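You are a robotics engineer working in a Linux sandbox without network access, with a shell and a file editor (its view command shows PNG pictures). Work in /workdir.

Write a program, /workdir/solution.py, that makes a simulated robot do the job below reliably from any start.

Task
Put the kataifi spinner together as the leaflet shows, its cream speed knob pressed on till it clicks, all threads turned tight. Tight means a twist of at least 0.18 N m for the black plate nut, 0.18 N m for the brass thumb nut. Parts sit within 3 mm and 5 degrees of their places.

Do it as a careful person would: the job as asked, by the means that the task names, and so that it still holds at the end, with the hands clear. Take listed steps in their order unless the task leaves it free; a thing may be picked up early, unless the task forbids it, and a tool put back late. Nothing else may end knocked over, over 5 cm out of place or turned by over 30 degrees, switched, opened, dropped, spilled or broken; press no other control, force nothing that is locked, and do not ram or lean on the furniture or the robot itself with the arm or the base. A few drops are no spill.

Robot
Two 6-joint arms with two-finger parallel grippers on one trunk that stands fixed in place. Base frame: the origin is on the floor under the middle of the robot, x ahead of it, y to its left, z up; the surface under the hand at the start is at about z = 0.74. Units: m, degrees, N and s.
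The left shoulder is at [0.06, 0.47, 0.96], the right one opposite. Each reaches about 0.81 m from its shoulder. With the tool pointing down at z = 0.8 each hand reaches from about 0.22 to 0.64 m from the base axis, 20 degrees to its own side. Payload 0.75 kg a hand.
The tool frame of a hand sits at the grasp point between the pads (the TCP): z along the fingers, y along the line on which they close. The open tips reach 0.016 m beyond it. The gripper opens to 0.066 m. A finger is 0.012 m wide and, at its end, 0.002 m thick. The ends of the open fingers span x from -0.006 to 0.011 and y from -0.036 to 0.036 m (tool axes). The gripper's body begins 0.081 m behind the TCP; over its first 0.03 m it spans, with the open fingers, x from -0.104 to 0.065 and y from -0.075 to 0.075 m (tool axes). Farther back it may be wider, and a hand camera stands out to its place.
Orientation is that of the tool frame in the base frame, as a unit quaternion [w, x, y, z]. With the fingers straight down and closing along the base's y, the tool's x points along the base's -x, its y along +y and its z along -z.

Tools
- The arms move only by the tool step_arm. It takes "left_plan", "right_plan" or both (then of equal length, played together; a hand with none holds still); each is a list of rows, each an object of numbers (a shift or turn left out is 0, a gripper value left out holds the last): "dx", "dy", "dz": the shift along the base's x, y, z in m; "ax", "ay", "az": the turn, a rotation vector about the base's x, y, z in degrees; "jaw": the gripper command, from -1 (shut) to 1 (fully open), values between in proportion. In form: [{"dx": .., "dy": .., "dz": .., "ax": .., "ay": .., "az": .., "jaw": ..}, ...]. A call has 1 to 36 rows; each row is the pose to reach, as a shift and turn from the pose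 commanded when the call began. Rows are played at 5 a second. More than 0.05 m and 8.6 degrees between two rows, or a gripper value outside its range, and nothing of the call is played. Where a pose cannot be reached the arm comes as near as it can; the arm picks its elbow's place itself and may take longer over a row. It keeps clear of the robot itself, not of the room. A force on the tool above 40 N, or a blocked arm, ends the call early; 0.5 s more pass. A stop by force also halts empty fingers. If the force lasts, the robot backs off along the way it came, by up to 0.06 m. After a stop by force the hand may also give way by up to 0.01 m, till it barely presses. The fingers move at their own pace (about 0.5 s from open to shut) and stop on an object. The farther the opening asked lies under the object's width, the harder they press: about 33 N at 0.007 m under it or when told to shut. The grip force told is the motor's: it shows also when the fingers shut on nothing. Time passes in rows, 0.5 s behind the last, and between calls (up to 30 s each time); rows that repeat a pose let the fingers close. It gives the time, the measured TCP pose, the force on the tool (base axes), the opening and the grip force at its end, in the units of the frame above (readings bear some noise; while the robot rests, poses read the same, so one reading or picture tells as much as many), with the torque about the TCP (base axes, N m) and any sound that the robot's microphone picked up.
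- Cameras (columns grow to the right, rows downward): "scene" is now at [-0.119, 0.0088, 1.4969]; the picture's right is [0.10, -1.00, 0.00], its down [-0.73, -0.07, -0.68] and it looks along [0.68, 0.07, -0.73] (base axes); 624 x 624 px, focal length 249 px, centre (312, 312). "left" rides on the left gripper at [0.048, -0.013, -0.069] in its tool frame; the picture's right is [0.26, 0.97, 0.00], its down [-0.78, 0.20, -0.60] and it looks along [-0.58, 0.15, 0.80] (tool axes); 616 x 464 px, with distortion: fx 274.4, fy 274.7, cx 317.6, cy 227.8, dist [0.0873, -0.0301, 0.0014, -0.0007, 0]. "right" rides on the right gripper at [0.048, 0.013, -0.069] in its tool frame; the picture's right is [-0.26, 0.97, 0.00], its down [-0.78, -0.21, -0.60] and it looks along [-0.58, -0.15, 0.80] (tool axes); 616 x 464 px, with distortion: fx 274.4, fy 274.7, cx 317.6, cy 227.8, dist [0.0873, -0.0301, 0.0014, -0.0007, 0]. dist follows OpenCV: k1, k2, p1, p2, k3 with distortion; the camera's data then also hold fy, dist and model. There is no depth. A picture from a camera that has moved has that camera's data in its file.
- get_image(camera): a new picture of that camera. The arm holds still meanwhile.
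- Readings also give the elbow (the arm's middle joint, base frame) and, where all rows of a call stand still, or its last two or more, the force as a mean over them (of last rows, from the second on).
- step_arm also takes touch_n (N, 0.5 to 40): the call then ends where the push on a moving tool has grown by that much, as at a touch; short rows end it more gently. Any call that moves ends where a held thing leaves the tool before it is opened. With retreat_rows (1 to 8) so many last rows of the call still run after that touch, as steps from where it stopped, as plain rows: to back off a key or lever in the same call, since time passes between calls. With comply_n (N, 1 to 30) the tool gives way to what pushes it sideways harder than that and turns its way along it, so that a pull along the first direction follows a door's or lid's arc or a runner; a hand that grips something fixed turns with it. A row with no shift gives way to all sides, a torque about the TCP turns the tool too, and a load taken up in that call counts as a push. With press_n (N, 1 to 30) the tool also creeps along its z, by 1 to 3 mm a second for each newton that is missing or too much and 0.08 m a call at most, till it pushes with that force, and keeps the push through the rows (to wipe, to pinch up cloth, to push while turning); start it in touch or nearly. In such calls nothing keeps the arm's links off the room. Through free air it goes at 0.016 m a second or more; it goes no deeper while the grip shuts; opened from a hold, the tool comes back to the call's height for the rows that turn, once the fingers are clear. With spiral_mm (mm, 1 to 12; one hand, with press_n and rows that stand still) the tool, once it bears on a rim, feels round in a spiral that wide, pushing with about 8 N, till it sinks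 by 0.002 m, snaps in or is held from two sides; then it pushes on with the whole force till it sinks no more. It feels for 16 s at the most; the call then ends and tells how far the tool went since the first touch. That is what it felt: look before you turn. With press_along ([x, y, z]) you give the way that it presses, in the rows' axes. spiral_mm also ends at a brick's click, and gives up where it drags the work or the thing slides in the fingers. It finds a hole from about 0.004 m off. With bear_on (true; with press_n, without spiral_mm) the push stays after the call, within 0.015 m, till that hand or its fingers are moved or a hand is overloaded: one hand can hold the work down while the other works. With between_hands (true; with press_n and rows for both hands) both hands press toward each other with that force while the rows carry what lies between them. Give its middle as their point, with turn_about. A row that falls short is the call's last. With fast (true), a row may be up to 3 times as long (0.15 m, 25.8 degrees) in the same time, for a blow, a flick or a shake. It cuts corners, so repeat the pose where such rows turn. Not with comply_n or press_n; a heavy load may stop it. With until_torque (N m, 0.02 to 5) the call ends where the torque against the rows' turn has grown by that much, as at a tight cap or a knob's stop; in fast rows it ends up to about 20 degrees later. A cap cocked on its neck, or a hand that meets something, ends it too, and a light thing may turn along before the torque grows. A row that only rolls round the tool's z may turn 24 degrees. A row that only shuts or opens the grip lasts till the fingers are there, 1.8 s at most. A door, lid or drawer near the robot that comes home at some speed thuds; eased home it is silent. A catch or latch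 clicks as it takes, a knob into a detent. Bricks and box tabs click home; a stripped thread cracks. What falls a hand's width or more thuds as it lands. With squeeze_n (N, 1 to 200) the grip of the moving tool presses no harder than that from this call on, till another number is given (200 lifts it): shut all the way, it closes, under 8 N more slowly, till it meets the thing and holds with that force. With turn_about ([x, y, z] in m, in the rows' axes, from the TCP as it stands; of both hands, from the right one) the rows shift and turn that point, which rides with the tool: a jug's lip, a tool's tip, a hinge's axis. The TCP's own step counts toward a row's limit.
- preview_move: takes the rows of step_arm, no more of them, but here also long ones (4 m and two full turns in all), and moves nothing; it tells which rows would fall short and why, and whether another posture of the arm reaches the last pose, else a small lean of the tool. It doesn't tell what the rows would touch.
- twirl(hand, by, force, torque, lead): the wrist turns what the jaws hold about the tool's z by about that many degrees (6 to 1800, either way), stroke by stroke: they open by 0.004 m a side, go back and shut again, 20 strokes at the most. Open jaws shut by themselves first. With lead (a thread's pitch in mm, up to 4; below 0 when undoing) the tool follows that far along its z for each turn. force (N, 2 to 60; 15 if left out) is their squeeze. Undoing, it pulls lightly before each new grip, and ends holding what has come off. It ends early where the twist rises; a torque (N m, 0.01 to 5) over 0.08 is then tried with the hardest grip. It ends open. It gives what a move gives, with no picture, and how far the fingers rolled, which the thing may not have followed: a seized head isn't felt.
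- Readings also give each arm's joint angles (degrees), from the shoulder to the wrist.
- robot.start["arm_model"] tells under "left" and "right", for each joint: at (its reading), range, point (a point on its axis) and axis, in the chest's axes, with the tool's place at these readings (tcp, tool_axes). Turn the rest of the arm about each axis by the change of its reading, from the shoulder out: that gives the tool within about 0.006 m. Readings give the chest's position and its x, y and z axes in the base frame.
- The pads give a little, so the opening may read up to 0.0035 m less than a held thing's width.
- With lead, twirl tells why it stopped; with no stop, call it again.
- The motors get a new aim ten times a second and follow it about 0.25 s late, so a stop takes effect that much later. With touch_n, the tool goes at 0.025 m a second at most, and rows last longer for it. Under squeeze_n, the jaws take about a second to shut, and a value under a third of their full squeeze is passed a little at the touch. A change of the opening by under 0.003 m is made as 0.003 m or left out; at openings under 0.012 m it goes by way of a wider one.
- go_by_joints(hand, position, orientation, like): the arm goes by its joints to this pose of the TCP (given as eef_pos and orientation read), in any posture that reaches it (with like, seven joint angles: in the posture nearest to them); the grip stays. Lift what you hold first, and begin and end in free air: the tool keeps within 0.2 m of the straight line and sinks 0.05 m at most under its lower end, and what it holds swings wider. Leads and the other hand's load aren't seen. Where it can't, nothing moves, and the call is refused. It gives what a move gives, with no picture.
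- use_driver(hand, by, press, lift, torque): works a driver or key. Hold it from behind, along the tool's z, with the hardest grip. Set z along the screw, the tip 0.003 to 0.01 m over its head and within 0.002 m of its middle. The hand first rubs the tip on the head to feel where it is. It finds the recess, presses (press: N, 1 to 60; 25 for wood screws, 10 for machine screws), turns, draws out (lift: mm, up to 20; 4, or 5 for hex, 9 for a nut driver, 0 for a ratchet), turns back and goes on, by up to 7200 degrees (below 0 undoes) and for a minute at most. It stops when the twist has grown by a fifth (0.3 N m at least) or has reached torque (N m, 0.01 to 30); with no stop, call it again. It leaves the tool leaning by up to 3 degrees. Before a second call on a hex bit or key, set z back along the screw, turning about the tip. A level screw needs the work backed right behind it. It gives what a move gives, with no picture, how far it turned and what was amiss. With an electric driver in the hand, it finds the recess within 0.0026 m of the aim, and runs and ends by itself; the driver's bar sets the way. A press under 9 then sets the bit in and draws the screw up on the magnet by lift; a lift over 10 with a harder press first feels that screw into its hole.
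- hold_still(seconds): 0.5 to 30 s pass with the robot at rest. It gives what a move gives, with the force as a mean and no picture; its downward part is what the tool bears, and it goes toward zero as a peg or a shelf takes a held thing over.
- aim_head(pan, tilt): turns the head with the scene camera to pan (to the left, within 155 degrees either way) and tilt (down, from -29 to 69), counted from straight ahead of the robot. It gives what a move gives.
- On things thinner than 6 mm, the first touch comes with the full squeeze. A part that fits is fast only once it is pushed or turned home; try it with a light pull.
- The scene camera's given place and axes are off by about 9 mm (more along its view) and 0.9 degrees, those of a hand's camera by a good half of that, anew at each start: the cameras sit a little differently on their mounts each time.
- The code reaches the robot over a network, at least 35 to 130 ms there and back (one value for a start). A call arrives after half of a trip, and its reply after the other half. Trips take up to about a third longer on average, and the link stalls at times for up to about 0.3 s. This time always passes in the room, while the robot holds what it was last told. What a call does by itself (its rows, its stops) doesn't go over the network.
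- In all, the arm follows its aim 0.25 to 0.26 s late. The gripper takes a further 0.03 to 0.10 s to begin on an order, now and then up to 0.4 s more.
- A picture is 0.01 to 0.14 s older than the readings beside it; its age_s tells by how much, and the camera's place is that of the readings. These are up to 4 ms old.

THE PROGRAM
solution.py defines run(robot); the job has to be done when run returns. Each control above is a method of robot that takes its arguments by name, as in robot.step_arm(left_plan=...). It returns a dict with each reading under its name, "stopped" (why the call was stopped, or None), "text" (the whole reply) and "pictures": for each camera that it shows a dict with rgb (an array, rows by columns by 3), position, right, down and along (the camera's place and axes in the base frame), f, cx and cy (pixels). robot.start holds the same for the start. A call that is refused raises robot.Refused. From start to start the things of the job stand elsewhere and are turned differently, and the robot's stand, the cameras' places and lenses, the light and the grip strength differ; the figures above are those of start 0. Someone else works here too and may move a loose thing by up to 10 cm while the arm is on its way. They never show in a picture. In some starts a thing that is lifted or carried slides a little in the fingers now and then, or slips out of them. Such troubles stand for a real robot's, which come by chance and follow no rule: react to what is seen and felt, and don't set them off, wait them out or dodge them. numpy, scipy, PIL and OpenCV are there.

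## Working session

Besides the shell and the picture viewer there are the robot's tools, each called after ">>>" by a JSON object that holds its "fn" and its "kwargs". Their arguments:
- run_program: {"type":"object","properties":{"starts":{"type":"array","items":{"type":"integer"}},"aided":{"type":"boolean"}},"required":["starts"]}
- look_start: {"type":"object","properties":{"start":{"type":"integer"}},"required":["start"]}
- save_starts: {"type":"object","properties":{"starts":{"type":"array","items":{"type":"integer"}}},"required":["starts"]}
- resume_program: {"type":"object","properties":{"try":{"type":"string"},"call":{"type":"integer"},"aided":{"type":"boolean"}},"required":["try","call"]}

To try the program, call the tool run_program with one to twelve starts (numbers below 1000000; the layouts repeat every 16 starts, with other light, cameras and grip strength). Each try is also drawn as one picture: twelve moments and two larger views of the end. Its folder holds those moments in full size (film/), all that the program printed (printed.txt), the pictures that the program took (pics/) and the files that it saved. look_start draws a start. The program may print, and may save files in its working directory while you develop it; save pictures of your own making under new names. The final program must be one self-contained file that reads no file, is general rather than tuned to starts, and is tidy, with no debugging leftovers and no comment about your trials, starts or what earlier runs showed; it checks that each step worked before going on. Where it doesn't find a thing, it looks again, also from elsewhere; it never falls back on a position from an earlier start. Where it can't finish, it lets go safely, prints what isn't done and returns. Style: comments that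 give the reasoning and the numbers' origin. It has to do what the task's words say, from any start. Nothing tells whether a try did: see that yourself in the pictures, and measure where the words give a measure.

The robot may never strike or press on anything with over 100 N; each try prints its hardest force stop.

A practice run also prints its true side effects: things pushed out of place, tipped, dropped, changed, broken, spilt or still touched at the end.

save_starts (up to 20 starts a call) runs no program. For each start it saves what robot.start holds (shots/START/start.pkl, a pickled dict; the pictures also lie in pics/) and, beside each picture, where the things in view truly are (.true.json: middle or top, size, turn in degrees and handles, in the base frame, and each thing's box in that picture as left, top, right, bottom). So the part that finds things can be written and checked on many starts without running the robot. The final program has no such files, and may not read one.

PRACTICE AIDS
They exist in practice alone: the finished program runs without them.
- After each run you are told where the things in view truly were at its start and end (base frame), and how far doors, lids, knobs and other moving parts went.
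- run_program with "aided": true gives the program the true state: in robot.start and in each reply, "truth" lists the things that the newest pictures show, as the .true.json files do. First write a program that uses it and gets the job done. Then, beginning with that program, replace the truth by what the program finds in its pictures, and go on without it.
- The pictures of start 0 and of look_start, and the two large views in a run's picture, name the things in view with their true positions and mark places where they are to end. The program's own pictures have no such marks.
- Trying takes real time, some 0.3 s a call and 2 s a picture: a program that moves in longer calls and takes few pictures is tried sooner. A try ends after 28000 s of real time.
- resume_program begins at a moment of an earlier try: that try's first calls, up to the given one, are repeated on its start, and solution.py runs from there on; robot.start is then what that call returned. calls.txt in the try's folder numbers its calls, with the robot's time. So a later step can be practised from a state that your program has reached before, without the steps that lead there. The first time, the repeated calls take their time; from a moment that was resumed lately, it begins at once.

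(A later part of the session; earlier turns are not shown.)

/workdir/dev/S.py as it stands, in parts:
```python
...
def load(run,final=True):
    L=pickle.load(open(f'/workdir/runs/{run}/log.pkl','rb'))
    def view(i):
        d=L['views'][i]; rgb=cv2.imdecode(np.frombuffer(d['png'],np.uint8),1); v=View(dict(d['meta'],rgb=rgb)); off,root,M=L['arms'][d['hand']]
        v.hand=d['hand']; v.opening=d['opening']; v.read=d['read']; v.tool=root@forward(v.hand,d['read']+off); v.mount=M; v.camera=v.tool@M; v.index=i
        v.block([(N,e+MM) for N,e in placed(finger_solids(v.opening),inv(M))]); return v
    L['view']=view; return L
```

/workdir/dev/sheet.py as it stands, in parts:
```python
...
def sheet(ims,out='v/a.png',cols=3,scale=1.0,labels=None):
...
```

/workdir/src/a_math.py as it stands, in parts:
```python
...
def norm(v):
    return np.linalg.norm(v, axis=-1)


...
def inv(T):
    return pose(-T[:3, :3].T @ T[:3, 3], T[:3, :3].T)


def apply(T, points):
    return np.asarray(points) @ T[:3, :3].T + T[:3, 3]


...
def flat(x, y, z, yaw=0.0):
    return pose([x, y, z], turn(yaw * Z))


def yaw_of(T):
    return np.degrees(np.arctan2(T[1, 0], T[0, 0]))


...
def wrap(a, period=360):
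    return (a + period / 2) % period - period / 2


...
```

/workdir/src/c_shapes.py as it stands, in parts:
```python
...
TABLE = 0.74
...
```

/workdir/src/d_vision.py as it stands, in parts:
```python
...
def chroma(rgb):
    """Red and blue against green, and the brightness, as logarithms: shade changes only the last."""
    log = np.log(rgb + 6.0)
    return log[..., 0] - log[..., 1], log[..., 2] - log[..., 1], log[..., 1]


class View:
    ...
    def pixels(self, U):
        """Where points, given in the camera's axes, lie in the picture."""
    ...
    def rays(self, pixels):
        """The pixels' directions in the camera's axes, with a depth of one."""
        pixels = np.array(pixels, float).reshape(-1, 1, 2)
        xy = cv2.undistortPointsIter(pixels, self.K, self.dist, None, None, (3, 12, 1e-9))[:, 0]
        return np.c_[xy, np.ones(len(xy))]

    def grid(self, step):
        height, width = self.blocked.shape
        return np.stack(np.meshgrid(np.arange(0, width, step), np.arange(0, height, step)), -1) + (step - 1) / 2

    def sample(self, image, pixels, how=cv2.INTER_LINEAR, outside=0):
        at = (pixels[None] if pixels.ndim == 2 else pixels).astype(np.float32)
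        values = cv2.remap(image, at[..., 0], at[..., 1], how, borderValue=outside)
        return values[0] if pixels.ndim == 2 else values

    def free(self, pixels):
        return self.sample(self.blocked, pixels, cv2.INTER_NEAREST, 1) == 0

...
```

>>> {"fn": "run_program", "kwargs": {"starts": [17,18,19,20,22,23,24,25,27,28,29,31], "aided": true}}

```text
start 17: the program ran to its end; ended at 125 s after 70 calls; force stops 0; side effects: none; picture: runs/012_start17/film.png
truly, at the start (base frame, m): spinner base middle [0.511, 0.096, 0.815], turned -88.0 degrees; black drive hub middle [0.469, 0.396, 0.747], turned 49.0 degrees; copper hot plate middle [0.652, 0.469, 0.751], turned -19.0 degrees; spacer sleeve middle [0.461, 0.568, 0.771], turned 96.0 degrees; spacer sleeve middle [0.396, 0.383, 0.771], turned 42.0 degrees; brass nozzle middle [0.353, 0.224, 0.745], turned 75.0 degrees; brass nozzle middle [0.318, 0.364, 0.746], turned 18.0 degrees; brass nozzle middle [0.285, -0.06, 0.746], turned 70.0 degrees; brass nozzle middle [0.378, -0.016, 0.746], turned -38.0 degrees; brass nozzle middle [0.38, 0.302, 0.745], turned -39.0 degrees; brass nozzle middle [0.305, 0.286, 0.746], turned 67.0 degrees; nozzle bar middle [0.444, -0.134, 0.745], turned -2.0 degrees; white batter hopper middle [0.576, -0.213, 0.768], turned -1.0 degrees; hopper lid middle [0.539, -0.348, 0.754], turned -175.0 degrees; black plate nut middle [0.337, 0.434, 0.749], turned 152.0 degrees; brass thumb nut middle [0.337, -0.204, 0.752], turned -68.0 degrees
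truly, at the end (base frame, m): spinner base middle [0.511, 0.096, 0.815], turned -88.0 degrees; black drive hub middle [0.469, 0.396, 0.747], turned 49.0 degrees; copper hot plate middle [0.652, 0.469, 0.751], turned -19.0 degrees; spacer sleeve middle [0.461, 0.568, 0.771], turned 96.0 degrees; spacer sleeve middle [0.396, 0.383, 0.771], turned 42.0 degrees; brass nozzle middle [0.353, 0.224, 0.745], turned 75.0 degrees; brass nozzle middle [0.318, 0.364, 0.746], turned 18.0 degrees; brass nozzle middle [0.285, -0.06, 0.746], turned 70.0 degrees; brass nozzle middle [0.378, -0.016, 0.746], turned -38.0 degrees; brass nozzle middle [0.38, 0.302, 0.745], turned -39.0 degrees; brass nozzle middle [0.305, 0.286, 0.746], turned 67.0 degrees; nozzle bar middle [0.444, -0.134, 0.745], turned -2.0 degrees; white batter hopper middle [0.576, -0.213, 0.768], turned -1.0 degrees; hopper lid middle [0.539, -0.348, 0.754], turned -175.0 degrees; black plate nut middle [0.337, 0.434, 0.749], turned 152.0 degrees; brass thumb nut middle [0.337, -0.204, 0.752], turned -68.0 degrees
cpu 3 pictures 20

start 18: the program ran to its end; ended at 121 s after 69 calls; force stops 0; side effects: none; picture: runs/012_start18/film.png
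truly, at the start (base frame, m): spinner base middle [0.505, 0.1, 0.815], turned -90.0 degrees; black drive hub middle [0.349, 0.382, 0.747], turned 36.0 degrees; copper hot plate middle [0.576, 0.459, 0.751], turned -83.0 degrees; spacer sleeve middle [0.358, 0.544, 0.771], turned 164.0 degrees; spacer sleeve middle [0.394, 0.458, 0.771], turned -107.0 degrees; brass nozzle middle [0.362, 0.294, 0.745], turned 146.0 degrees; brass nozzle middle [0.437, 0.311, 0.746], turned -106.0 degrees; brass nozzle middle [0.318, -0.225, 0.746], turned 127.0 degrees; brass nozzle middle [0.324, -0.04, 0.746], turned 127.0 degrees; brass nozzle middle [0.293, 0.166, 0.745], turned 1.0 degrees; brass nozzle middle [0.275, 0.05, 0.745], turned -98.0 degrees; nozzle bar middle [0.49, -0.12, 0.745], turned 2.0 degrees; white batter hopper middle [0.54, -0.203, 0.768], turned 0.0 degrees; hopper lid middle [0.523, -0.289, 0.754], turned -4.0 degrees; black plate nut middle [0.378, 0.605, 0.749], turned -128.0 degrees; brass thumb nut middle [0.329, -0.399, 0.752], turned 102.0 degrees
truly, at the end (base frame, m): spinner base middle [0.505, 0.1, 0.815], turned -90.0 degrees; black drive hub middle [0.349, 0.382, 0.747], turned 36.0 degrees; copper hot plate middle [0.576, 0.459, 0.751], turned -83.0 degrees; spacer sleeve middle [0.358, 0.544, 0.771], turned 164.0 degrees; spacer sleeve middle [0.394, 0.458, 0.771], turned -107.0 degrees; brass nozzle middle [0.362, 0.294, 0.745], turned 146.0 degrees; brass nozzle middle [0.318, -0.225, 0.746], turned 127.0 degrees; brass nozzle middle [0.324, -0.04, 0.746], turned 127.0 degrees; brass nozzle middle [0.293, 0.166, 0.745], turned 1.0 degrees; brass nozzle middle [0.275, 0.05, 0.745], turned -98.0 degrees; nozzle bar middle [0.49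, -0.12, 0.745], turned 2.0 degrees; white batter hopper middle [0.54, -0.203, 0.768], turned 0.0 degrees; hopper lid middle [0.523, -0.289, 0.754], turned -4.0 degrees; black plate nut middle [0.378, 0.605, 0.749], turned -128.0 degrees; brass thumb nut middle [0.329, -0.399, 0.752], turned 102.0 degrees; brass thumb nut middle [0.541, -0.367, 0.752], turned 122.0 degrees
cpu 3 pictures 20

start 19: the program ran to its end; ended at 121 s after 71 calls; force stops 0; side effects: none; picture: runs/012_start19/film.png
truly, at the start (base frame, m): spinner base middle [0.527, -0.105, 0.815], turned -87.0 degrees; black drive hub middle [0.323, 0.102, 0.747], turned -71.0 degrees; copper hot plate middle [0.531, 0.204, 0.751], turned -86.0 degrees; spacer sleeve middle [0.345, 0.333, 0.771], turned 178.0 degrees; spacer sleeve middle [0.304, 0.355, 0.771], turned -99.0 degrees; brass nozzle middle [0.351, 0.239, 0.745], turned -3.0 degrees; brass nozzle middle [0.3, -0.04, 0.746], turned 6.0 degrees; brass nozzle middle [0.301, 0.044, 0.746], turned 126.0 degrees; brass nozzle middle [0.286, -0.141, 0.745], turned -95.0 degrees; brass nozzle middle [0.298, -0.331, 0.745], turned -71.0 degrees; brass nozzle middle [0.311, -0.244, 0.746], turned -73.0 degrees; nozzle bar middle [0.495, -0.325, 0.745], turned 0.0 degrees; white batter hopper middle [0.613, -0.391, 0.768], turned 1.0 degrees; hopper lid middle [0.631, -0.563, 0.754], turned -37.0 degrees; black plate nut middle [0.299, 0.174, 0.749], turned 100.0 degrees; brass thumb nut middle [0.349, -0.61, 0.752], turned -86.0 degrees
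truly, at the end (base frame, m): spinner base middle [0.527, -0.105, 0.815], turned -87.0 degrees; black drive hub middle [0.323, 0.102, 0.747], turned -71.0 degrees; copper hot plate middle [0.531, 0.204, 0.751], turned -86.0 degrees; spacer sleeve middle [0.345, 0.333, 0.771], turned 178.0 degrees; spacer sleeve middle [0.304, 0.355, 0.771], turned -99.0 degrees; brass nozzle middle [0.351, 0.239, 0.745], turned -3.0 degrees; brass nozzle middle [0.3, -0.04, 0.746], turned 6.0 degrees; brass nozzle middle [0.301, 0.044, 0.746], turned 126.0 degrees; brass nozzle middle [0.286, -0.141, 0.745], turned -95.0 degrees; brass nozzle middle [0.298, -0.331, 0.745], turned -71.0 degrees; brass nozzle middle [0.311, -0.244, 0.746], turned -73.0 degrees; nozzle bar middle [0.495, -0.325, 0.745], turned 0.0 degrees; white batter hopper middle [0.613, -0.391, 0.768], turned 1.0 degrees; hopper lid middle [0.631, -0.563, 0.754], turned -37.0 degrees; black plate nut middle [0.299, 0.174, 0.749], turned 100.0 degrees; brass thumb nut middle [0.349, -0.61, 0.752], turned -86.0 degrees
cpu 3 pictures 20

start 20: the program ran to its end; ended at 128 s after 72 calls; force stops 0; side effects: none; picture: runs/012_start20/film.png
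truly, at the start (base frame, m): spinner base middle [0.524, 0.031, 0.815], turned -96.0 degrees; black drive hub middle [0.306, 0.181, 0.747], turned 140.0 degrees; copper hot plate middle [0.569, 0.379, 0.751], turned -71.0 degrees; spacer sleeve middle [0.366, 0.197, 0.771], turned 53.0 degrees; spacer sleeve middle [0.323, 0.497, 0.771], turned -111.0 degrees; brass nozzle middle [0.379, 0.063, 0.745], turned -155.0 degrees; brass nozzle middle [0.281, 0.021, 0.745], turned 141.0 degrees; brass nozzle middle [0.289, -0.282, 0.746], turned -98.0 degrees; brass nozzle middle [0.286, -0.079, 0.746], turned -108.0 degrees; brass nozzle middle [0.32, 0.265, 0.746], turned -48.0 degrees; brass nozzle middle [0.377, -0.103, 0.746], turned 6.0 degrees; nozzle bar middle [0.495, -0.225, 0.745], turned 0.0 degrees; white batter hopper middle [0.563, -0.318, 0.768], turned -1.0 degrees; hopper lid middle [0.478, -0.42, 0.754], turned 13.0 degrees; black plate nut middle [0.397, 0.39, 0.749], turned -123.0 degrees; brass thumb nut middle [0.34, -0.383, 0.752], turned 89.0 degrees
truly, at the end (base frame, m): spinner base middle [0.524, 0.031, 0.815], turned -96.0 degrees; black drive hub middle [0.306, 0.181, 0.747], turned 140.0 degrees; copper hot plate middle [0.569, 0.379, 0.751], turned -71.0 degrees; spacer sleeve middle [0.366, 0.197, 0.771], turned 53.0 degrees; spacer sleeve middle [0.323, 0.497, 0.771], turned -111.0 degrees; brass nozzle middle [0.281, 0.021, 0.745], turned 141.0 degrees; brass nozzle middle [0.289, -0.282, 0.746], turned -98.0 degrees; brass nozzle middle [0.286, -0.079, 0.746], turned -108.0 degrees; brass nozzle middle [0.32, 0.265, 0.746], turned -48.0 degrees; nozzle bar middle [0.495, -0.225, 0.745], turned 0.0 degrees; white batter hopper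 middle [0.563, -0.318, 0.768], turned -1.0 degrees; hopper lid middle [0.478, -0.42, 0.754], turned 13.0 degrees; black plate nut middle [0.397, 0.39, 0.749], turned -123.0 degrees; brass thumb nut middle [0.34, -0.383, 0.752], turned 89.0 degrees; brass thumb nut middle [0.333, -0.487, 0.752], turned 129.0 degrees; cream speed knob middle [0.301, -0.18, 0.75], turned -90.0 degrees
cpu 4 pictures 21

start 22: the program ran to its end; ended at 110 s after 66 calls; force stops 0; side effects: none; picture: runs/012_start22/film.png
truly, at the start (base frame, m): spinner base middle [0.52, -0.14, 0.815], turned -94.0 degrees; black drive hub middle [0.568, 0.075, 0.747], turned 114.0 degrees; copper hot plate middle [0.602, 0.241, 0.751], turned -91.0 degrees; spacer sleeve middle [0.451, 0.219, 0.771], turned 132.0 degrees; spacer sleeve middle [0.452, 0.083, 0.771], turned -32.0 degrees; brass nozzle middle [0.389, 0.175, 0.745], turned -159.0 degrees; brass nozzle middle [0.447, 0.151, 0.746], turned -26.0 degrees; brass nozzle middle [0.282, -0.092, 0.746], turned 50.0 degrees; brass nozzle middle [0.37, -0.212, 0.745], turned 171.0 degrees; brass nozzle middle [0.306, -0.311, 0.745], turned -163.0 degrees; brass nozzle middle [0.329, 0.026, 0.746], turned -99.0 degrees; nozzle bar middle [0.495, -0.375, 0.745], turned 0.0 degrees; white batter hopper middle [0.506, -0.454, 0.768], turned -2.0 degrees; hopper lid middle [0.556, -0.603, 0.754], turned -44.0 degrees; black plate nut middle [0.387, 0.272, 0.749], turned -33.0 degrees; brass thumb nut middle [0.352, -0.579, 0.752], turned 9.0 degrees
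truly, at the end (base frame, m): spinner base middle [0.52, -0.14, 0.815], turned -94.0 degrees; black drive hub middle [0.568, 0.075, 0.747], turned 114.0 degrees; copper hot plate middle [0.602, 0.241, 0.751], turned -91.0 degrees; spacer sleeve middle [0.451, 0.219, 0.771], turned 132.0 degrees; spacer sleeve middle [0.452, 0.083, 0.771], turned -32.0 degrees; brass nozzle middle [0.389, 0.175, 0.745], turned -159.0 degrees; brass nozzle middle [0.447, 0.151, 0.746], turned -26.0 degrees; brass nozzle middle [0.282, -0.092, 0.746], turned 50.0 degrees; brass nozzle middle [0.306, -0.311, 0.745], turned -163.0 degrees; brass nozzle middle [0.329, 0.026, 0.746], turned -99.0 degrees; nozzle bar middle [0.495, -0.375, 0.745], turned 0.0 degrees; white batter hopper middle [0.506, -0.454, 0.768], turned -2.0 degrees; hopper lid middle [0.556, -0.603, 0.754], turned -44.0 degrees; black plate nut middle [0.387, 0.272, 0.749], turned -33.0 degrees; brass thumb nut middle [0.352, -0.579, 0.752], turned 9.0 degrees; brass thumb nut middle [0.297, -0.37, 0.752], turned 87.0 degrees
cpu 3 pictures 20

start 23: the program ran to its end; ended at 133 s after 72 calls; force stops 0; side effects: none; picture: runs/012_start23/film.png
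truly, at the start (base frame, m): spinner base middle [0.51, -0.124, 0.815], turned -90.0 degrees; black drive hub middle [0.372, 0.126, 0.747], turned -56.0 degrees; copper hot plate middle [0.566, 0.262, 0.751], turned -70.0 degrees; spacer sleeve middle [0.374, 0.312, 0.771], turned -118.0 degrees; spacer sleeve middle [0.378, 0.402, 0.771], turned -127.0 degrees; brass nozzle middle [0.393, 0.045, 0.746], turned 129.0 degrees; brass nozzle middle [0.295, 0.155, 0.746], turned 83.0 degrees; brass nozzle middle [0.293, 0.084, 0.746], turned -123.0 degrees; brass nozzle middle [0.374, -0.187, 0.746], turned 174.0 degrees; brass nozzle middle [0.284, -0.021, 0.745], turned 104.0 degrees; brass nozzle middle [0.32, -0.403, 0.746], turned 116.0 degrees; nozzle bar middle [0.495, -0.325, 0.745], turned 0.0 degrees; white batter hopper middle [0.519, -0.392, 0.768], turned 1.0 degrees; hopper lid middle [0.564, -0.551, 0.754], turned 83.0 degrees; black plate nut middle [0.337, 0.217, 0.749], turned -100.0 degrees; brass thumb nut middle [0.479, -0.478, 0.752], turned -36.0 degrees
truly, at the end (base frame, m): spinner base middle [0.51, -0.124, 0.815], turned -90.0 degrees; black drive hub middle [0.372, 0.126, 0.747], turned -56.0 degrees; copper hot plate middle [0.566, 0.262, 0.751], turned -70.0 degrees; spacer sleeve middle [0.374, 0.312, 0.771], turned -118.0 degrees; spacer sleeve middle [0.378, 0.402, 0.771], turned -127.0 degrees; brass nozzle middle [0.393, 0.045, 0.746], turned 129.0 degrees; brass nozzle middle [0.295, 0.155, 0.746], turned 83.0 degrees; brass nozzle middle [0.293, 0.084, 0.746], turned -123.0 degrees; brass nozzle middle [0.374, -0.187, 0.746], turned 174.0 degrees; brass nozzle middle [0.284, -0.021, 0.745], turned 104.0 degrees; brass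 nozzle middle [0.32, -0.403, 0.746], turned 116.0 degrees; nozzle bar middle [0.495, -0.325, 0.745], turned 0.0 degrees; white batter hopper middle [0.519, -0.392, 0.768], turned 1.0 degrees; hopper lid middle [0.564, -0.551, 0.754], turned 83.0 degrees; black plate nut middle [0.337, 0.217, 0.749], turned -100.0 degrees; brass thumb nut middle [0.479, -0.478, 0.752], turned -36.0 degrees
cpu 3 pictures 20

start 24: the program ran to its end; ended at 113 s after 67 calls; force stops 0; side effects: none; picture: runs/012_start24/film.png
truly, at the start (base frame, m): spinner base middle [0.507, 0.074, 0.815], turned -89.0 degrees; black drive hub middle [0.435, 0.38, 0.747], turned -68.0 degrees; copper hot plate middle [0.637, 0.469, 0.751], turned -168.0 degrees; spacer sleeve middle [0.437, 0.516, 0.771], turned 5.0 degrees; spacer sleeve middle [0.348, 0.501, 0.771], turned 66.0 degrees; brass nozzle middle [0.285, 0.464, 0.746], turned 78.0 degrees; brass nozzle middle [0.352, 0.212, 0.746], turned 56.0 degrees; brass nozzle middle [0.454, 0.278, 0.746], turned -74.0 degrees; brass nozzle middle [0.644, 0.275, 0.745], turned 91.0 degrees; brass nozzle middle [0.294, 0.281, 0.745], turned 115.0 degrees; brass nozzle middle [0.298, 0.131, 0.768], turned -175.0 degrees; nozzle bar middle [0.495, -0.125, 0.745], turned 0.0 degrees; white batter hopper middle [0.515, -0.207, 0.768], turned -5.0 degrees; hopper lid middle [0.523, -0.296, 0.754], turned -1.0 degrees; black plate nut middle [0.303, 0.345, 0.749], turned 109.0 degrees; brass thumb nut middle [0.301, -0.162, 0.752], turned 150.0 degrees
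truly, at the end (base frame, m): spinner base middle [0.507, 0.074, 0.815], turned -89.0 degrees; black drive hub middle [0.435, 0.38, 0.747], turned -68.0 degrees; copper hot plate middle [0.637, 0.469, 0.751], turned -168.0 degrees; spacer sleeve middle [0.437, 0.516, 0.771], turned 5.0 degrees; spacer sleeve middle [0.348, 0.501, 0.771], turned 66.0 degrees; brass nozzle middle [0.285, 0.464, 0.746], turned 78.0 degrees; brass nozzle middle [0.352, 0.212, 0.746], turned 56.0 degrees; brass nozzle middle [0.454, 0.278, 0.746], turned -74.0 degrees; brass nozzle middle [0.644, 0.275, 0.745], turned 91.0 degrees; brass nozzle middle [0.294, 0.281, 0.745], turned 115.0 degrees; brass nozzle middle [0.298, 0.131, 0.768], turned -175.0 degrees; nozzle bar middle [0.495, -0.125, 0.745], turned 0.0 degrees; white batter hopper middle [0.515, -0.207, 0.768], turned -5.0 degrees; hopper lid middle [0.523, -0.296, 0.754], turned -1.0 degrees; black plate nut middle [0.303, 0.345, 0.749], turned 109.0 degrees; brass thumb nut middle [0.301, -0.162, 0.752], turned 150.0 degrees
cpu 3 pictures 20

start 25: the program ran to its end; ended at 124 s after 72 calls; force stops 0; side effects: none; picture: runs/012_start25/film.png
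truly, at the start (base frame, m): spinner base middle [0.529, 0.081, 0.815], turned -88.0 degrees; black drive hub middle [0.611, 0.306, 0.747], turned -32.0 degrees; copper hot plate middle [0.546, 0.478, 0.751], turned 84.0 degrees; spacer sleeve middle [0.34, 0.471, 0.771], turned -111.0 degrees; spacer sleeve middle [0.528, 0.276, 0.771], turned -23.0 degrees; brass nozzle middle [0.345, 0.539, 0.745], turned 86.0 degrees; brass nozzle middle [0.292, 0.308, 0.746], turned -163.0 degrees; brass nozzle middle [0.355, 0.279, 0.746], turned 45.0 degrees; brass nozzle middle [0.378, 0.081, 0.745], turned -163.0 degrees; brass nozzle middle [0.27, 0.168, 0.745], turned -66.0 degrees; brass nozzle middle [0.441, 0.328, 0.746], turned -52.0 degrees; nozzle bar middle [0.473, -0.132, 0.745], turned -2.0 degrees; white batter hopper middle [0.51, -0.201, 0.768], turned 1.0 degrees; hopper lid middle [0.391, -0.36, 0.754], turned 138.0 degrees; black plate nut middle [0.385, 0.411, 0.749], turned -117.0 degrees; brass thumb nut middle [0.314, -0.22, 0.752], turned -173.0 degrees
truly, at the end (base frame, m): spinner base middle [0.529, 0.081, 0.815], turned -88.0 degrees; black drive hub middle [0.611, 0.306, 0.747], turned -32.0 degrees; copper hot plate middle [0.546, 0.478, 0.751], turned 84.0 degrees; spacer sleeve middle [0.34, 0.471, 0.771], turned -111.0 degrees; spacer sleeve middle [0.528, 0.276, 0.771], turned -23.0 degrees; brass nozzle middle [0.345, 0.539, 0.745], turned 86.0 degrees; brass nozzle middle [0.292, 0.308, 0.746], turned -163.0 degrees; brass nozzle middle [0.355, 0.279, 0.746], turned 45.0 degrees; brass nozzle middle [0.378, 0.081, 0.745], turned -163.0 degrees; brass nozzle middle [0.27, 0.168, 0.745], turned -66.0 degrees; brass nozzle middle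 [0.441, 0.328, 0.746], turned -52.0 degrees; nozzle bar middle [0.473, -0.132, 0.745], turned -2.0 degrees; white batter hopper middle [0.51, -0.201, 0.768], turned 1.0 degrees; hopper lid middle [0.391, -0.36, 0.754], turned 138.0 degrees; black plate nut middle [0.385, 0.411, 0.749], turned -117.0 degrees; brass thumb nut middle [0.314, -0.22, 0.752], turned -173.0 degrees
cpu 4 pictures 21

start 27: the program ran to its end; ended at 126 s after 69 calls; force stops 0; side effects: none; picture: runs/012_start27/film.png
truly, at the start (base frame, m): spinner base middle [0.528, -0.111, 0.815], turned -92.0 degrees; black drive hub middle [0.337, 0.098, 0.747], turned -133.0 degrees; copper hot plate middle [0.588, 0.275, 0.751], turned -131.0 degrees; spacer sleeve middle [0.3, 0.375, 0.771], turned 117.0 degrees; spacer sleeve middle [0.351, 0.202, 0.771], turned -161.0 degrees; brass nozzle middle [0.374, -0.09, 0.746], turned 176.0 degrees; brass nozzle middle [0.282, -0.307, 0.746], turned -34.0 degrees; brass nozzle middle [0.289, -0.169, 0.746], turned 162.0 degrees; brass nozzle middle [0.342, 0.04, 0.745], turned -87.0 degrees; brass nozzle middle [0.379, -0.142, 0.746], turned -4.0 degrees; brass nozzle middle [0.293, -0.359, 0.746], turned 78.0 degrees; nozzle bar middle [0.495, -0.325, 0.745], turned 0.0 degrees; white batter hopper middle [0.51, -0.42, 0.768], turned -1.0 degrees; hopper lid middle [0.489, -0.495, 0.754], turned -2.0 degrees; black plate nut middle [0.395, 0.255, 0.749], turned 88.0 degrees; brass thumb nut middle [0.518, -0.563, 0.752], turned 143.0 degrees
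truly, at the end (base frame, m): spinner base middle [0.528, -0.111, 0.815], turned -92.0 degrees; black drive hub middle [0.337, 0.098, 0.747], turned -133.0 degrees; copper hot plate middle [0.588, 0.275, 0.751], turned -131.0 degrees; spacer sleeve middle [0.3, 0.375, 0.771], turned 117.0 degrees; spacer sleeve middle [0.351, 0.202, 0.771], turned -161.0 degrees; brass nozzle middle [0.282, -0.307, 0.746], turned -34.0 degrees; brass nozzle middle [0.289, -0.169, 0.746], turned 162.0 degrees; brass nozzle middle [0.342, 0.04, 0.745], turned -87.0 degrees; brass nozzle middle [0.379, -0.142, 0.746], turned -4.0 degrees; brass nozzle middle [0.293, -0.359, 0.746], turned 78.0 degrees; nozzle bar middle [0.495, -0.325, 0.745], turned 0.0 degrees; white batter hopper middle [0.51, -0.42, 0.768], turned -1.0 degrees; hopper lid middle [0.489, -0.495, 0.754], turned -2.0 degrees; black plate nut middle [0.395, 0.255, 0.749], turned 88.0 degrees; brass thumb nut middle [0.518, -0.563, 0.752], turned 143.0 degrees; brass thumb nut middle [0.299, -0.503, 0.752], turned 9.0 degrees
cpu 3 pictures 20

start 28: the program ran to its end; ended at 124 s after 72 calls; force stops 0; side effects: none; picture: runs/012_start28/film.png
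truly, at the start (base frame, m): spinner base middle [0.529, -0.113, 0.815], turned -94.0 degrees; black drive hub middle [0.383, 0.161, 0.747], turned -147.0 degrees; copper hot plate middle [0.539, 0.196, 0.751], turned -89.0 degrees; spacer sleeve middle [0.557, 0.36, 0.771], turned 54.0 degrees; spacer sleeve middle [0.417, 0.356, 0.771], turned -48.0 degrees; brass nozzle middle [0.295, 0.194, 0.745], turned 94.0 degrees; brass nozzle middle [0.381, -0.025, 0.745], turned 111.0 degrees; brass nozzle middle [0.335, 0.079, 0.746], turned -42.0 degrees; brass nozzle middle [0.372, -0.135, 0.746], turned -180.0 degrees; brass nozzle middle [0.381, -0.218, 0.745], turned -12.0 degrees; nozzle bar middle [0.488, -0.33, 0.745], turned 0.0 degrees; white batter hopper middle [0.554, -0.424, 0.768], turned -1.0 degrees; hopper lid middle [0.522, -0.515, 0.754], turned -12.0 degrees; black plate nut middle [0.312, 0.239, 0.749], turned -135.0 degrees; brass thumb nut middle [0.373, -0.573, 0.752], turned -58.0 degrees; brass thumb nut middle [0.472, -0.608, 0.752], turned 95.0 degrees
truly, at the end (base frame, m): spinner base middle [0.529, -0.113, 0.815], turned -94.0 degrees; black drive hub middle [0.383, 0.161, 0.747], turned -147.0 degrees; copper hot plate middle [0.539, 0.196, 0.751], turned -89.0 degrees; spacer sleeve middle [0.557, 0.36, 0.771], turned 54.0 degrees; spacer sleeve middle [0.417, 0.356, 0.771], turned -48.0 degrees; brass nozzle middle [0.295, 0.194, 0.745], turned 94.0 degrees; brass nozzle middle [0.335, 0.079, 0.746], turned -42.0 degrees; brass nozzle middle [0.327, -0.219, 0.768], turned -86.0 degrees; nozzle bar middle [0.488, -0.33, 0.745], turned 0.0 degrees; white batter hopper middle [0.554, -0.424, 0.768], turned -1.0 degrees; hopper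 lid middle [0.522, -0.515, 0.754], turned -12.0 degrees; black plate nut middle [0.312, 0.239, 0.749], turned -135.0 degrees; brass thumb nut middle [0.373, -0.573, 0.752], turned -58.0 degrees; brass thumb nut middle [0.472, -0.608, 0.752], turned 95.0 degrees; cream speed knob middle [0.347, -0.426, 0.75], turned -161.0 degrees; honey cookie middle [0.508, -0.73, 0.759], turned -93.0 degrees
cpu 3 pictures 21

start 29: the program ran to its end; ended at 116 s after 71 calls; force stops 0; side effects: none; picture: runs/012_start29/film.png
truly, at the start (base frame, m): spinner base middle [0.471, -0.05, 0.815], turned -88.0 degrees; black drive hub middle [0.407, 0.261, 0.747], turned -82.0 degrees; copper hot plate middle [0.576, 0.305, 0.751], turned -96.0 degrees; spacer sleeve middle [0.264, 0.325, 0.771], turned -154.0 degrees; spacer sleeve middle [0.361, 0.361, 0.771], turned -41.0 degrees; brass nozzle middle [0.606, 0.152, 0.745], turned -69.0 degrees; brass nozzle middle [0.321, 0.199, 0.746], turned 136.0 degrees; brass nozzle middle [0.267, 0.26, 0.746], turned -149.0 degrees; brass nozzle middle [0.266, 0.101, 0.746], turned 70.0 degrees; brass nozzle middle [0.327, -0.056, 0.746], turned 24.0 degrees; brass nozzle middle [0.237, -0.137, 0.745], turned -29.0 degrees; nozzle bar middle [0.414, -0.267, 0.745], turned -1.0 degrees; white batter hopper middle [0.496, -0.366, 0.768], turned -8.0 degrees; hopper lid middle [0.546, -0.534, 0.754], turned 13.0 degrees; black plate nut middle [0.294, 0.406, 0.749], turned 33.0 degrees; brass thumb nut middle [0.27, -0.374, 0.752], turned -50.0 degrees
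truly, at the end (base frame, m): spinner base middle [0.471, -0.05, 0.815], turned -88.0 degrees; black drive hub middle [0.407, 0.261, 0.747], turned -82.0 degrees; copper hot plate middle [0.576, 0.305, 0.751], turned -96.0 degrees; spacer sleeve middle [0.264, 0.325, 0.771], turned -154.0 degrees; spacer sleeve middle [0.361, 0.361, 0.771], turned -41.0 degrees; brass nozzle middle [0.606, 0.152, 0.745], turned -69.0 degrees; brass nozzle middle [0.321, 0.199, 0.746], turned 136.0 degrees; brass nozzle middle [0.267, 0.26, 0.746], turned -149.0 degrees; brass nozzle middle [0.266, 0.101, 0.746], turned 70.0 degrees; brass nozzle middle [0.327, -0.056, 0.746], turned 24.0 degrees; brass nozzle middle [0.237, -0.137, 0.745], turned -29.0 degrees; nozzle bar middle [0.414, -0.267, 0.745], turned -1.0 degrees; white batter hopper middle [0.496, -0.366, 0.768], turned -8.0 degrees; hopper lid middle [0.546, -0.534, 0.754], turned 13.0 degrees; black plate nut middle [0.294, 0.406, 0.749], turned 33.0 degrees; brass thumb nut middle [0.27, -0.374, 0.752], turned -50.0 degrees
cpu 3 pictures 21

start 31: the program ran to its end; ended at 122 s after 70 calls; force stops 0; side effects: none; picture: runs/012_start31/film.png
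truly, at the start (base frame, m): spinner base middle [0.532, 0.004, 0.815], turned 91.0 degrees; black drive hub middle [0.39, 0.217, 0.747], turned -31.0 degrees; copper hot plate middle [0.587, 0.388, 0.751], turned 150.0 degrees; spacer sleeve middle [0.446, 0.216, 0.771], turned -1.0 degrees; spacer sleeve middle [0.317, 0.33, 0.771], turned -1.0 degrees; brass nozzle middle [0.384, 0.028, 0.745], turned -5.0 degrees; brass nozzle middle [0.385, -0.043, 0.746], turned 8.0 degrees; brass nozzle middle [0.304, -0.288, 0.746], turned 99.0 degrees; brass nozzle middle [0.38, 0.145, 0.745], turned 112.0 degrees; brass nozzle middle [0.303, 0.18, 0.745], turned -89.0 degrees; brass nozzle middle [0.387, -0.395, 0.746], turned 119.0 degrees; nozzle bar middle [0.481, -0.217, 0.745], turned -1.0 degrees; white batter hopper middle [0.56, -0.3, 0.768], turned 6.0 degrees; hopper lid middle [0.609, -0.446, 0.754], turned -167.0 degrees; black plate nut middle [0.309, 0.236, 0.749], turned -59.0 degrees; brass thumb nut middle [0.382, -0.161, 0.752], turned 70.0 degrees
truly, at the end (base frame, m): spinner base middle [0.532, 0.004, 0.815], turned 91.0 degrees; black drive hub middle [0.39, 0.217, 0.747], turned -31.0 degrees; copper hot plate middle [0.587, 0.388, 0.751], turned 150.0 degrees; spacer sleeve middle [0.446, 0.216, 0.771], turned -1.0 degrees; spacer sleeve middle [0.317, 0.33, 0.771], turned -1.0 degrees; brass nozzle middle [0.384, 0.028, 0.745], turned -5.0 degrees; brass nozzle middle [0.385, -0.043, 0.746], turned 8.0 degrees; brass nozzle middle [0.304, -0.288, 0.746], turned 99.0 degrees; brass nozzle middle [0.38, 0.145, 0.745], turned 112.0 degrees; brass nozzle middle [0.303, 0.18, 0.745], turned -89.0 degrees; brass nozzle middle [0.387, -0.395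, 0.746], turned 119.0 degrees; nozzle bar middle [0.481, -0.217, 0.745], turned -1.0 degrees; white batter hopper middle [0.56, -0.3, 0.768], turned 6.0 degrees; hopper lid middle [0.609, -0.446, 0.754], turned -167.0 degrees; black plate nut middle [0.309, 0.236, 0.749], turned -59.0 degrees; brass thumb nut middle [0.382, -0.161, 0.752], turned 70.0 degrees
cpu 3 pictures 20
```

```bash
cd /workdir/dev && cat >> S.py <<'E'
SURVEYS=sorted(p.split('/')[-1] for p in glob.glob('/workdir/runs/01[12]_*'))
KIND={'spinner base':'base','black drive hub':'hub','copper hot plate':'plate','spacer sleeve':'sleeve','brass nozzle':'nozzle','nozzle bar':'bar','white batter hopper':'hopper','hopper lid':'lid','black plate nut':'plate nut','brass thumb nut':'thumb nut','cream speed knob':'knob'}
def truths(L,upto=None):
    """things seen in any call: name, middle (in my calibrated frame), turn, raw"""
    seen=[]
    for t in [L['truth0']]+[c[2].get('truth') for c in L['calls'][:upto]]:
        for o in (t if isinstance(t,list) else []):
            k='middle' if 'middle' in o else 'top'
            if not any(s['name']==o['name'] and norm(np.subtract(s.get('middle',s.get('top')),o[k]))<.004 for s in seen): seen.append(o)
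    return seen
E
cat > t.py <<'E'
from S import *
L=load('012_start24')
t=L['truth0']; print(type(t)); print(str(t)[:900])
for c in L['calls']:
    if c[0]=='get_image': print(c[2].keys(), str(c[2].get('truth'))[:300]); break
E
python t.py
```

```text
<class 'list'>
[{'name': 'spinner base', 'centre': [0.507, 0.074, 0.815], 'size': [0.32, 0.21, 0.151], 'yaw': -89.0, 'tilt': 0, 'foot_top_z': [0.74, 0.891]}, {'name': 'black drive hub', 'centre': [0.435, 0.38, 0.747], 'size': [0.044, 0.044, 0.014], 'yaw': -68.0, 'tilt': 0, 'foot_top_z': [0.74, 0.754]}, {'name': 'copper hot plate', 'centre': [0.637, 0.469, 0.751], 'size': [0.21, 0.21, 0.022], 'yaw': -168.0, 'tilt': 0, 'foot_top_z': [0.74, 0.762]}, {'name': 'spacer sleeve', 'centre': [0.437, 0.516, 0.771], 'size': [0.022, 0.022, 0.062], 'yaw': 5.0, 'tilt': 0, 'foot_top_z': [0.74, 0.802]}, {'name': 'spacer sleeve', 'centre': [0.348, 0.501, 0.771], 'size': [0.022, 0.022, 0.062], 'yaw': 66.0, 'tilt': 0, 'foot_top_z': [0.74, 0.802]}, {'name': 'brass nozzle', 'centre': [0.285, 0.464, 0.746], 'size': [0.014, 0.014, 0.048], 'yaw': 78.0, 'tilt': 82, 'foot_top_z': [0.735, 0.756]}, {'name': 'brass nozzle', 'centre
dict_keys(['stopped', 'text', 'taken', 'truth']) [{'name': 'spinner base', 'centre': [0.507, 0.074, 0.815], 'size': [0.32, 0.21, 0.151], 'yaw': -89.0, 'tilt': 0, 'foot_top_z': [0.74, 0.891]}, {'name': 'black drive hub', 'centre': [0.435, 0.38, 0.747], 'size': [0.044, 0.044, 0.014], 'yaw': -68.0, 'tilt': 0, 'foot_top_z': [0.74, 0.754]}, {'name': 'c
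```

```bash
cd /workdir/dev && python - <<'E'
s=open('S.py').read()
s=s[:s.index('def truths(')]+'''def truths(L,upto=None):
    """things seen in any call, with 'T': rough pose of the foot in my calibrated frame"""
    seen=[]
    for t in [L['truth0']]+[c[2].get('truth') for c in L['calls'][:upto]]:
        for o in (t if isinstance(t,list) else []):
            if 'centre' in o and not any(s['name']==o['name'] and norm(np.subtract(s['centre'],o['centre']))<.004 for s in seen): seen.append(dict(o))
    b=[o for o in seen if o['name']=='spinner base'][0]; yb=b['yaw']
    if abs(wrap(yb-yaw_of(L['base'])))>90: yb+=180
    M=L['base']@inv(flat(*b['centre'][:2],TABLE,yb))
    for o in seen: o['kind']=KIND.get(o['name'],o['name']); o['T']=M@flat(*o['centre'][:2],o['foot_top_z'][0],o['yaw']); o['p']=apply(M,o['centre'])
    return seen
def crop(v,p,half=.035,n=96):
    c=v.pixels(apply(inv(v.camera),p)); r=half*v.K[0,0]/apply(inv(v.camera),p)[2]
    g=np.linspace(-r,r,n); return v.sample(v.image,np.stack(np.meshgrid(c[0]+g,c[1]+g),-1)).clip(0,255).astype(np.uint8)
def best_view(V,p):
    def s(v):
        U=apply(inv(v.camera),p); px=v.pixels(U[None])
        ok=U[2]>.02 and v.free(px+np.array([[0,0],[25,0],[-25,0],[0,25],[0,-25]])).all()
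        return norm(U)+(0 if ok else 9)
    return min(V,key=s)
'''
open('S.py','w').write(s)
E
cat > t.py <<'E'
from S import *
import collections
names=collections.Counter(); sizes={}
rows=[]
for r in SURVEYS:
    L=load(r); t=truths(L); V=[L['view'](i) for i in range(4,min(len(L['views']),21))]
    c=collections.Counter(o['kind'] for o in t)
    for o in t: sizes[o['kind']]=o['size']
    print(r[4:],{k:n for k,n in c.items() if n!={'sleeve':2,'nozzle':6,'thumb nut':2}.get(k,1) or k not in KIND.values()}, set(KIND.values())-set(c))
    for k in ('hub','plate nut','sleeve','nozzle','thumb nut','knob','lid','bar','hopper'):
        o=[o for o in t if o['kind']==k]
        rows.append(crop(best_view(V,o[0]['p']),o[0]['p'],.06 if k in('lid','bar','hopper') else .04,84) if o else np.zeros((84,84,3),np.uint8))
print(sizes)
n=len(rows)//9
sheet([rows[i*9+j] for j in range(9) for i in range(n)],cols=n)
E
python t.py
```

```text
start0 {} {'knob'}
start10 {} {'knob'}
start5 {'thumb nut': 1} {'knob'}
start17 {'thumb nut': 1} {'knob'}
start18 {} {'knob'}
start19 {'thumb nut': 1} {'knob'}
start20 {} set()
start22 {} {'knob'}
start23 {} {'knob'}
start24 {} {'knob'}
start25 {} {'knob'}
start27 {} set()
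start28 {'baklava': 1, 'nozzle holder': 1, 'honey cookie': 1} set()
start29 {'thumb nut': 1} {'knob'}
start31 {'thumb nut': 1} {'knob'}
{'base': [0.32, 0.21, 0.151], 'hub': [0.044, 0.044, 0.014], 'plate': [0.21, 0.21, 0.022], 'sleeve': [0.022, 0.022, 0.062], 'nozzle': [0.014, 0.014, 0.048], 'bar': [0.31, 0.04, 0.01], 'hopper': [0.31, 0.052, 0.056], 'lid': [0.2, 0.052, 0.028], 'plate nut': [0.03, 0.03, 0.018], 'thumb nut': [0.027, 0.027, 0.024], 'knob': [0.032, 0.032, 0.02], 'baklava': [0.054, 0.032, 0.028], 'nozzle holder': [0.23, 0.048, 0.038], 'honey cookie': [0.054, 0.032, 0.028]}
```

View /workdir/v/a.png

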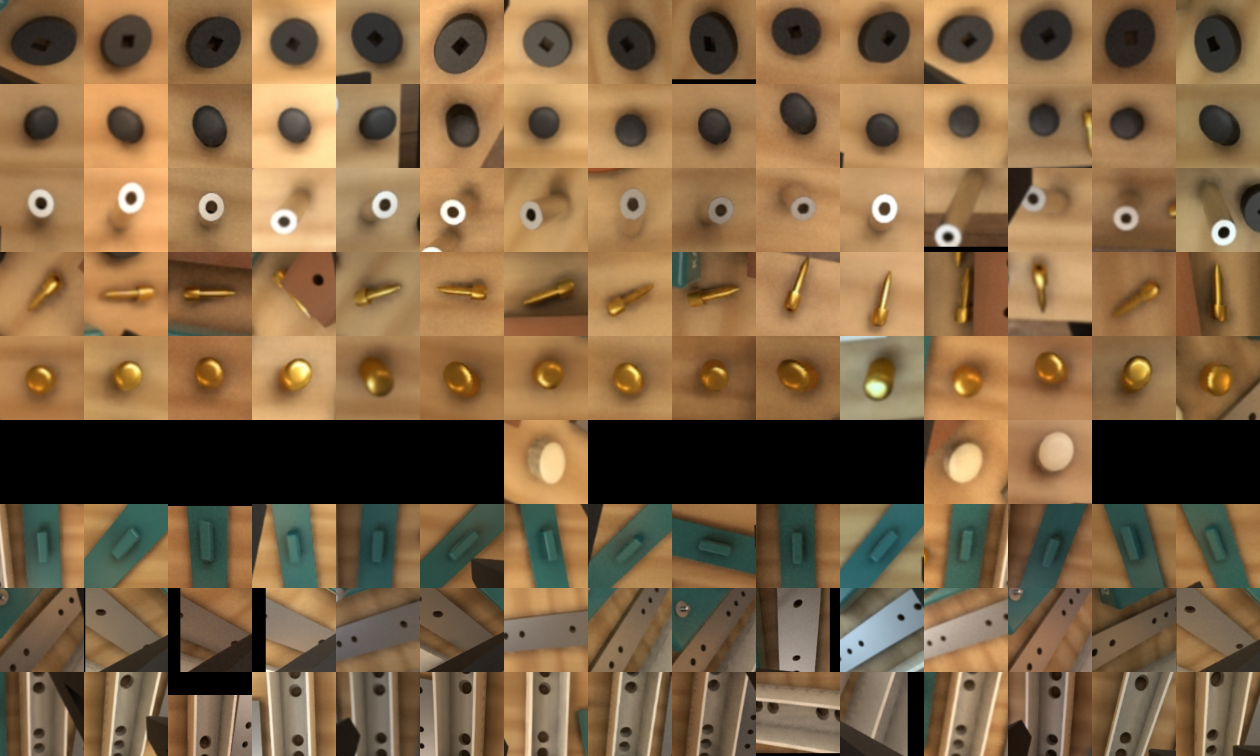

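```bash
cd /workdir/dev && cat > t.py <<'E'
from S import *
for r in SURVEYS[:15:2]:
    L=load(r); out=[]
    for i in range(0,20):
        v=L['view'](i); px=v.grid(8).reshape(-1,2); d=v.rays(px)@v.camera[:3,:3].T; P=v.camera[:3,3]+d*((TABLE-v.camera[2,3])/np.minimum(d[:,2],-1e-3))[:,None]
        b=P-L['base'][:3,3]; ok=v.free(px)&(b[:,0]>-.26)&(b[:,0]<.15)&(np.abs(b[:,1])<.5)
        c=np.stack(chroma(v.sample(v.image,px[ok])),-1); c=c[(c[:,0]>.05)&(c[:,0]<.55)&(c[:,1]<-.15)]
        m=np.median(c,0); out.append(f'{v.hand[0]}{m[0]*100:.0f}/{-m[1]*100:.0f}/{np.exp(m[2]):.0f}')
    print(r[4:],' '.join(out))
E
python t.py
```

```text
start0 l31/44/115 r31/45/112 l29/43/121 r31/45/122 l29/43/108 l31/42/100 l30/42/109 l32/42/86 l31/44/113 l30/44/107 l30/42/112 l28/42/130 l27/41/134 r30/42/110 r31/44/106 r30/40/97 r33/46/99 r28/38/120 r30/43/129 r30/44/130
start5 l27/41/127 r35/45/110 l27/42/123 r35/45/117 l26/41/127 l29/40/99 l30/45/104 l32/42/81 l32/41/103 l29/44/107 l27/42/138 l27/43/133 r34/45/99 r32/41/107 r33/39/98 r35/43/92 r38/46/87 r35/43/114 r34/45/115 r35/47/111
start18 l22/35/131 r26/39/110 l21/35/136 r26/40/116 l20/34/119 l22/33/116 l23/37/118 l23/29/106 l22/33/115 l21/34/126 l20/34/146 l19/32/140 r25/34/96 r26/38/112 r27/38/88 r24/34/110 r28/30/104 r23/32/102 r25/37/124 r26/38/114
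start20 l26/43/139 r29/45/133 l25/43/150 r29/45/130 l24/43/139 l27/42/124 l27/46/130 l33/42/100 l29/43/113 l26/43/137 l26/44/146 l24/42/170 l24/41/169 r30/43/108 r29/45/146 r27/39/133 r33/48/92 r27/41/135 r28/41/120 r29/45/128
start23 l30/45/101 r33/46/111 l30/44/118 r32/46/116 l28/42/97 l31/44/92 l30/43/104 l31/46/102 l33/43/69 l29/42/108 l28/43/123 l27/40/133 r30/42/94 r31/46/102 r33/44/87 r29/39/108 r31/44/100 r30/41/103 r31/45/114 r32/46/106
start25 l28/41/130 r12/33/133 l28/42/125 r12/33/141 l27/41/116 l29/40/119 l30/43/109 l33/39/99 l27/37/133 l28/40/124 l27/41/150 l26/40/152 r10/28/124 r12/32/119 r10/28/138 r15/31/99 r10/27/102 r13/29/107 r10/28/134 r11/31/138
start28 l25/38/124 r32/40/117 l25/37/131 r32/40/117 l25/38/112 l29/40/99 l27/41/111 l26/37/109 l32/39/86 l28/38/139 l26/38/112 l24/38/137 l23/35/154 r30/38/105 r28/34/125 r31/36/111 r34/38/91 r30/36/117 r31/36/119 r31/38/129
start31 l20/40/117 r29/47/103 l19/39/134 r29/48/102 l19/39/106 l21/37/91 l22/42/100 l26/39/95 l20/39/115 l20/39/111 l18/40/136 l53/51/80 r27/43/112 r27/45/112 r27/43/110 r31/47/96 r26/41/105 r27/43/102 r28/47/126 r28/48/111
```

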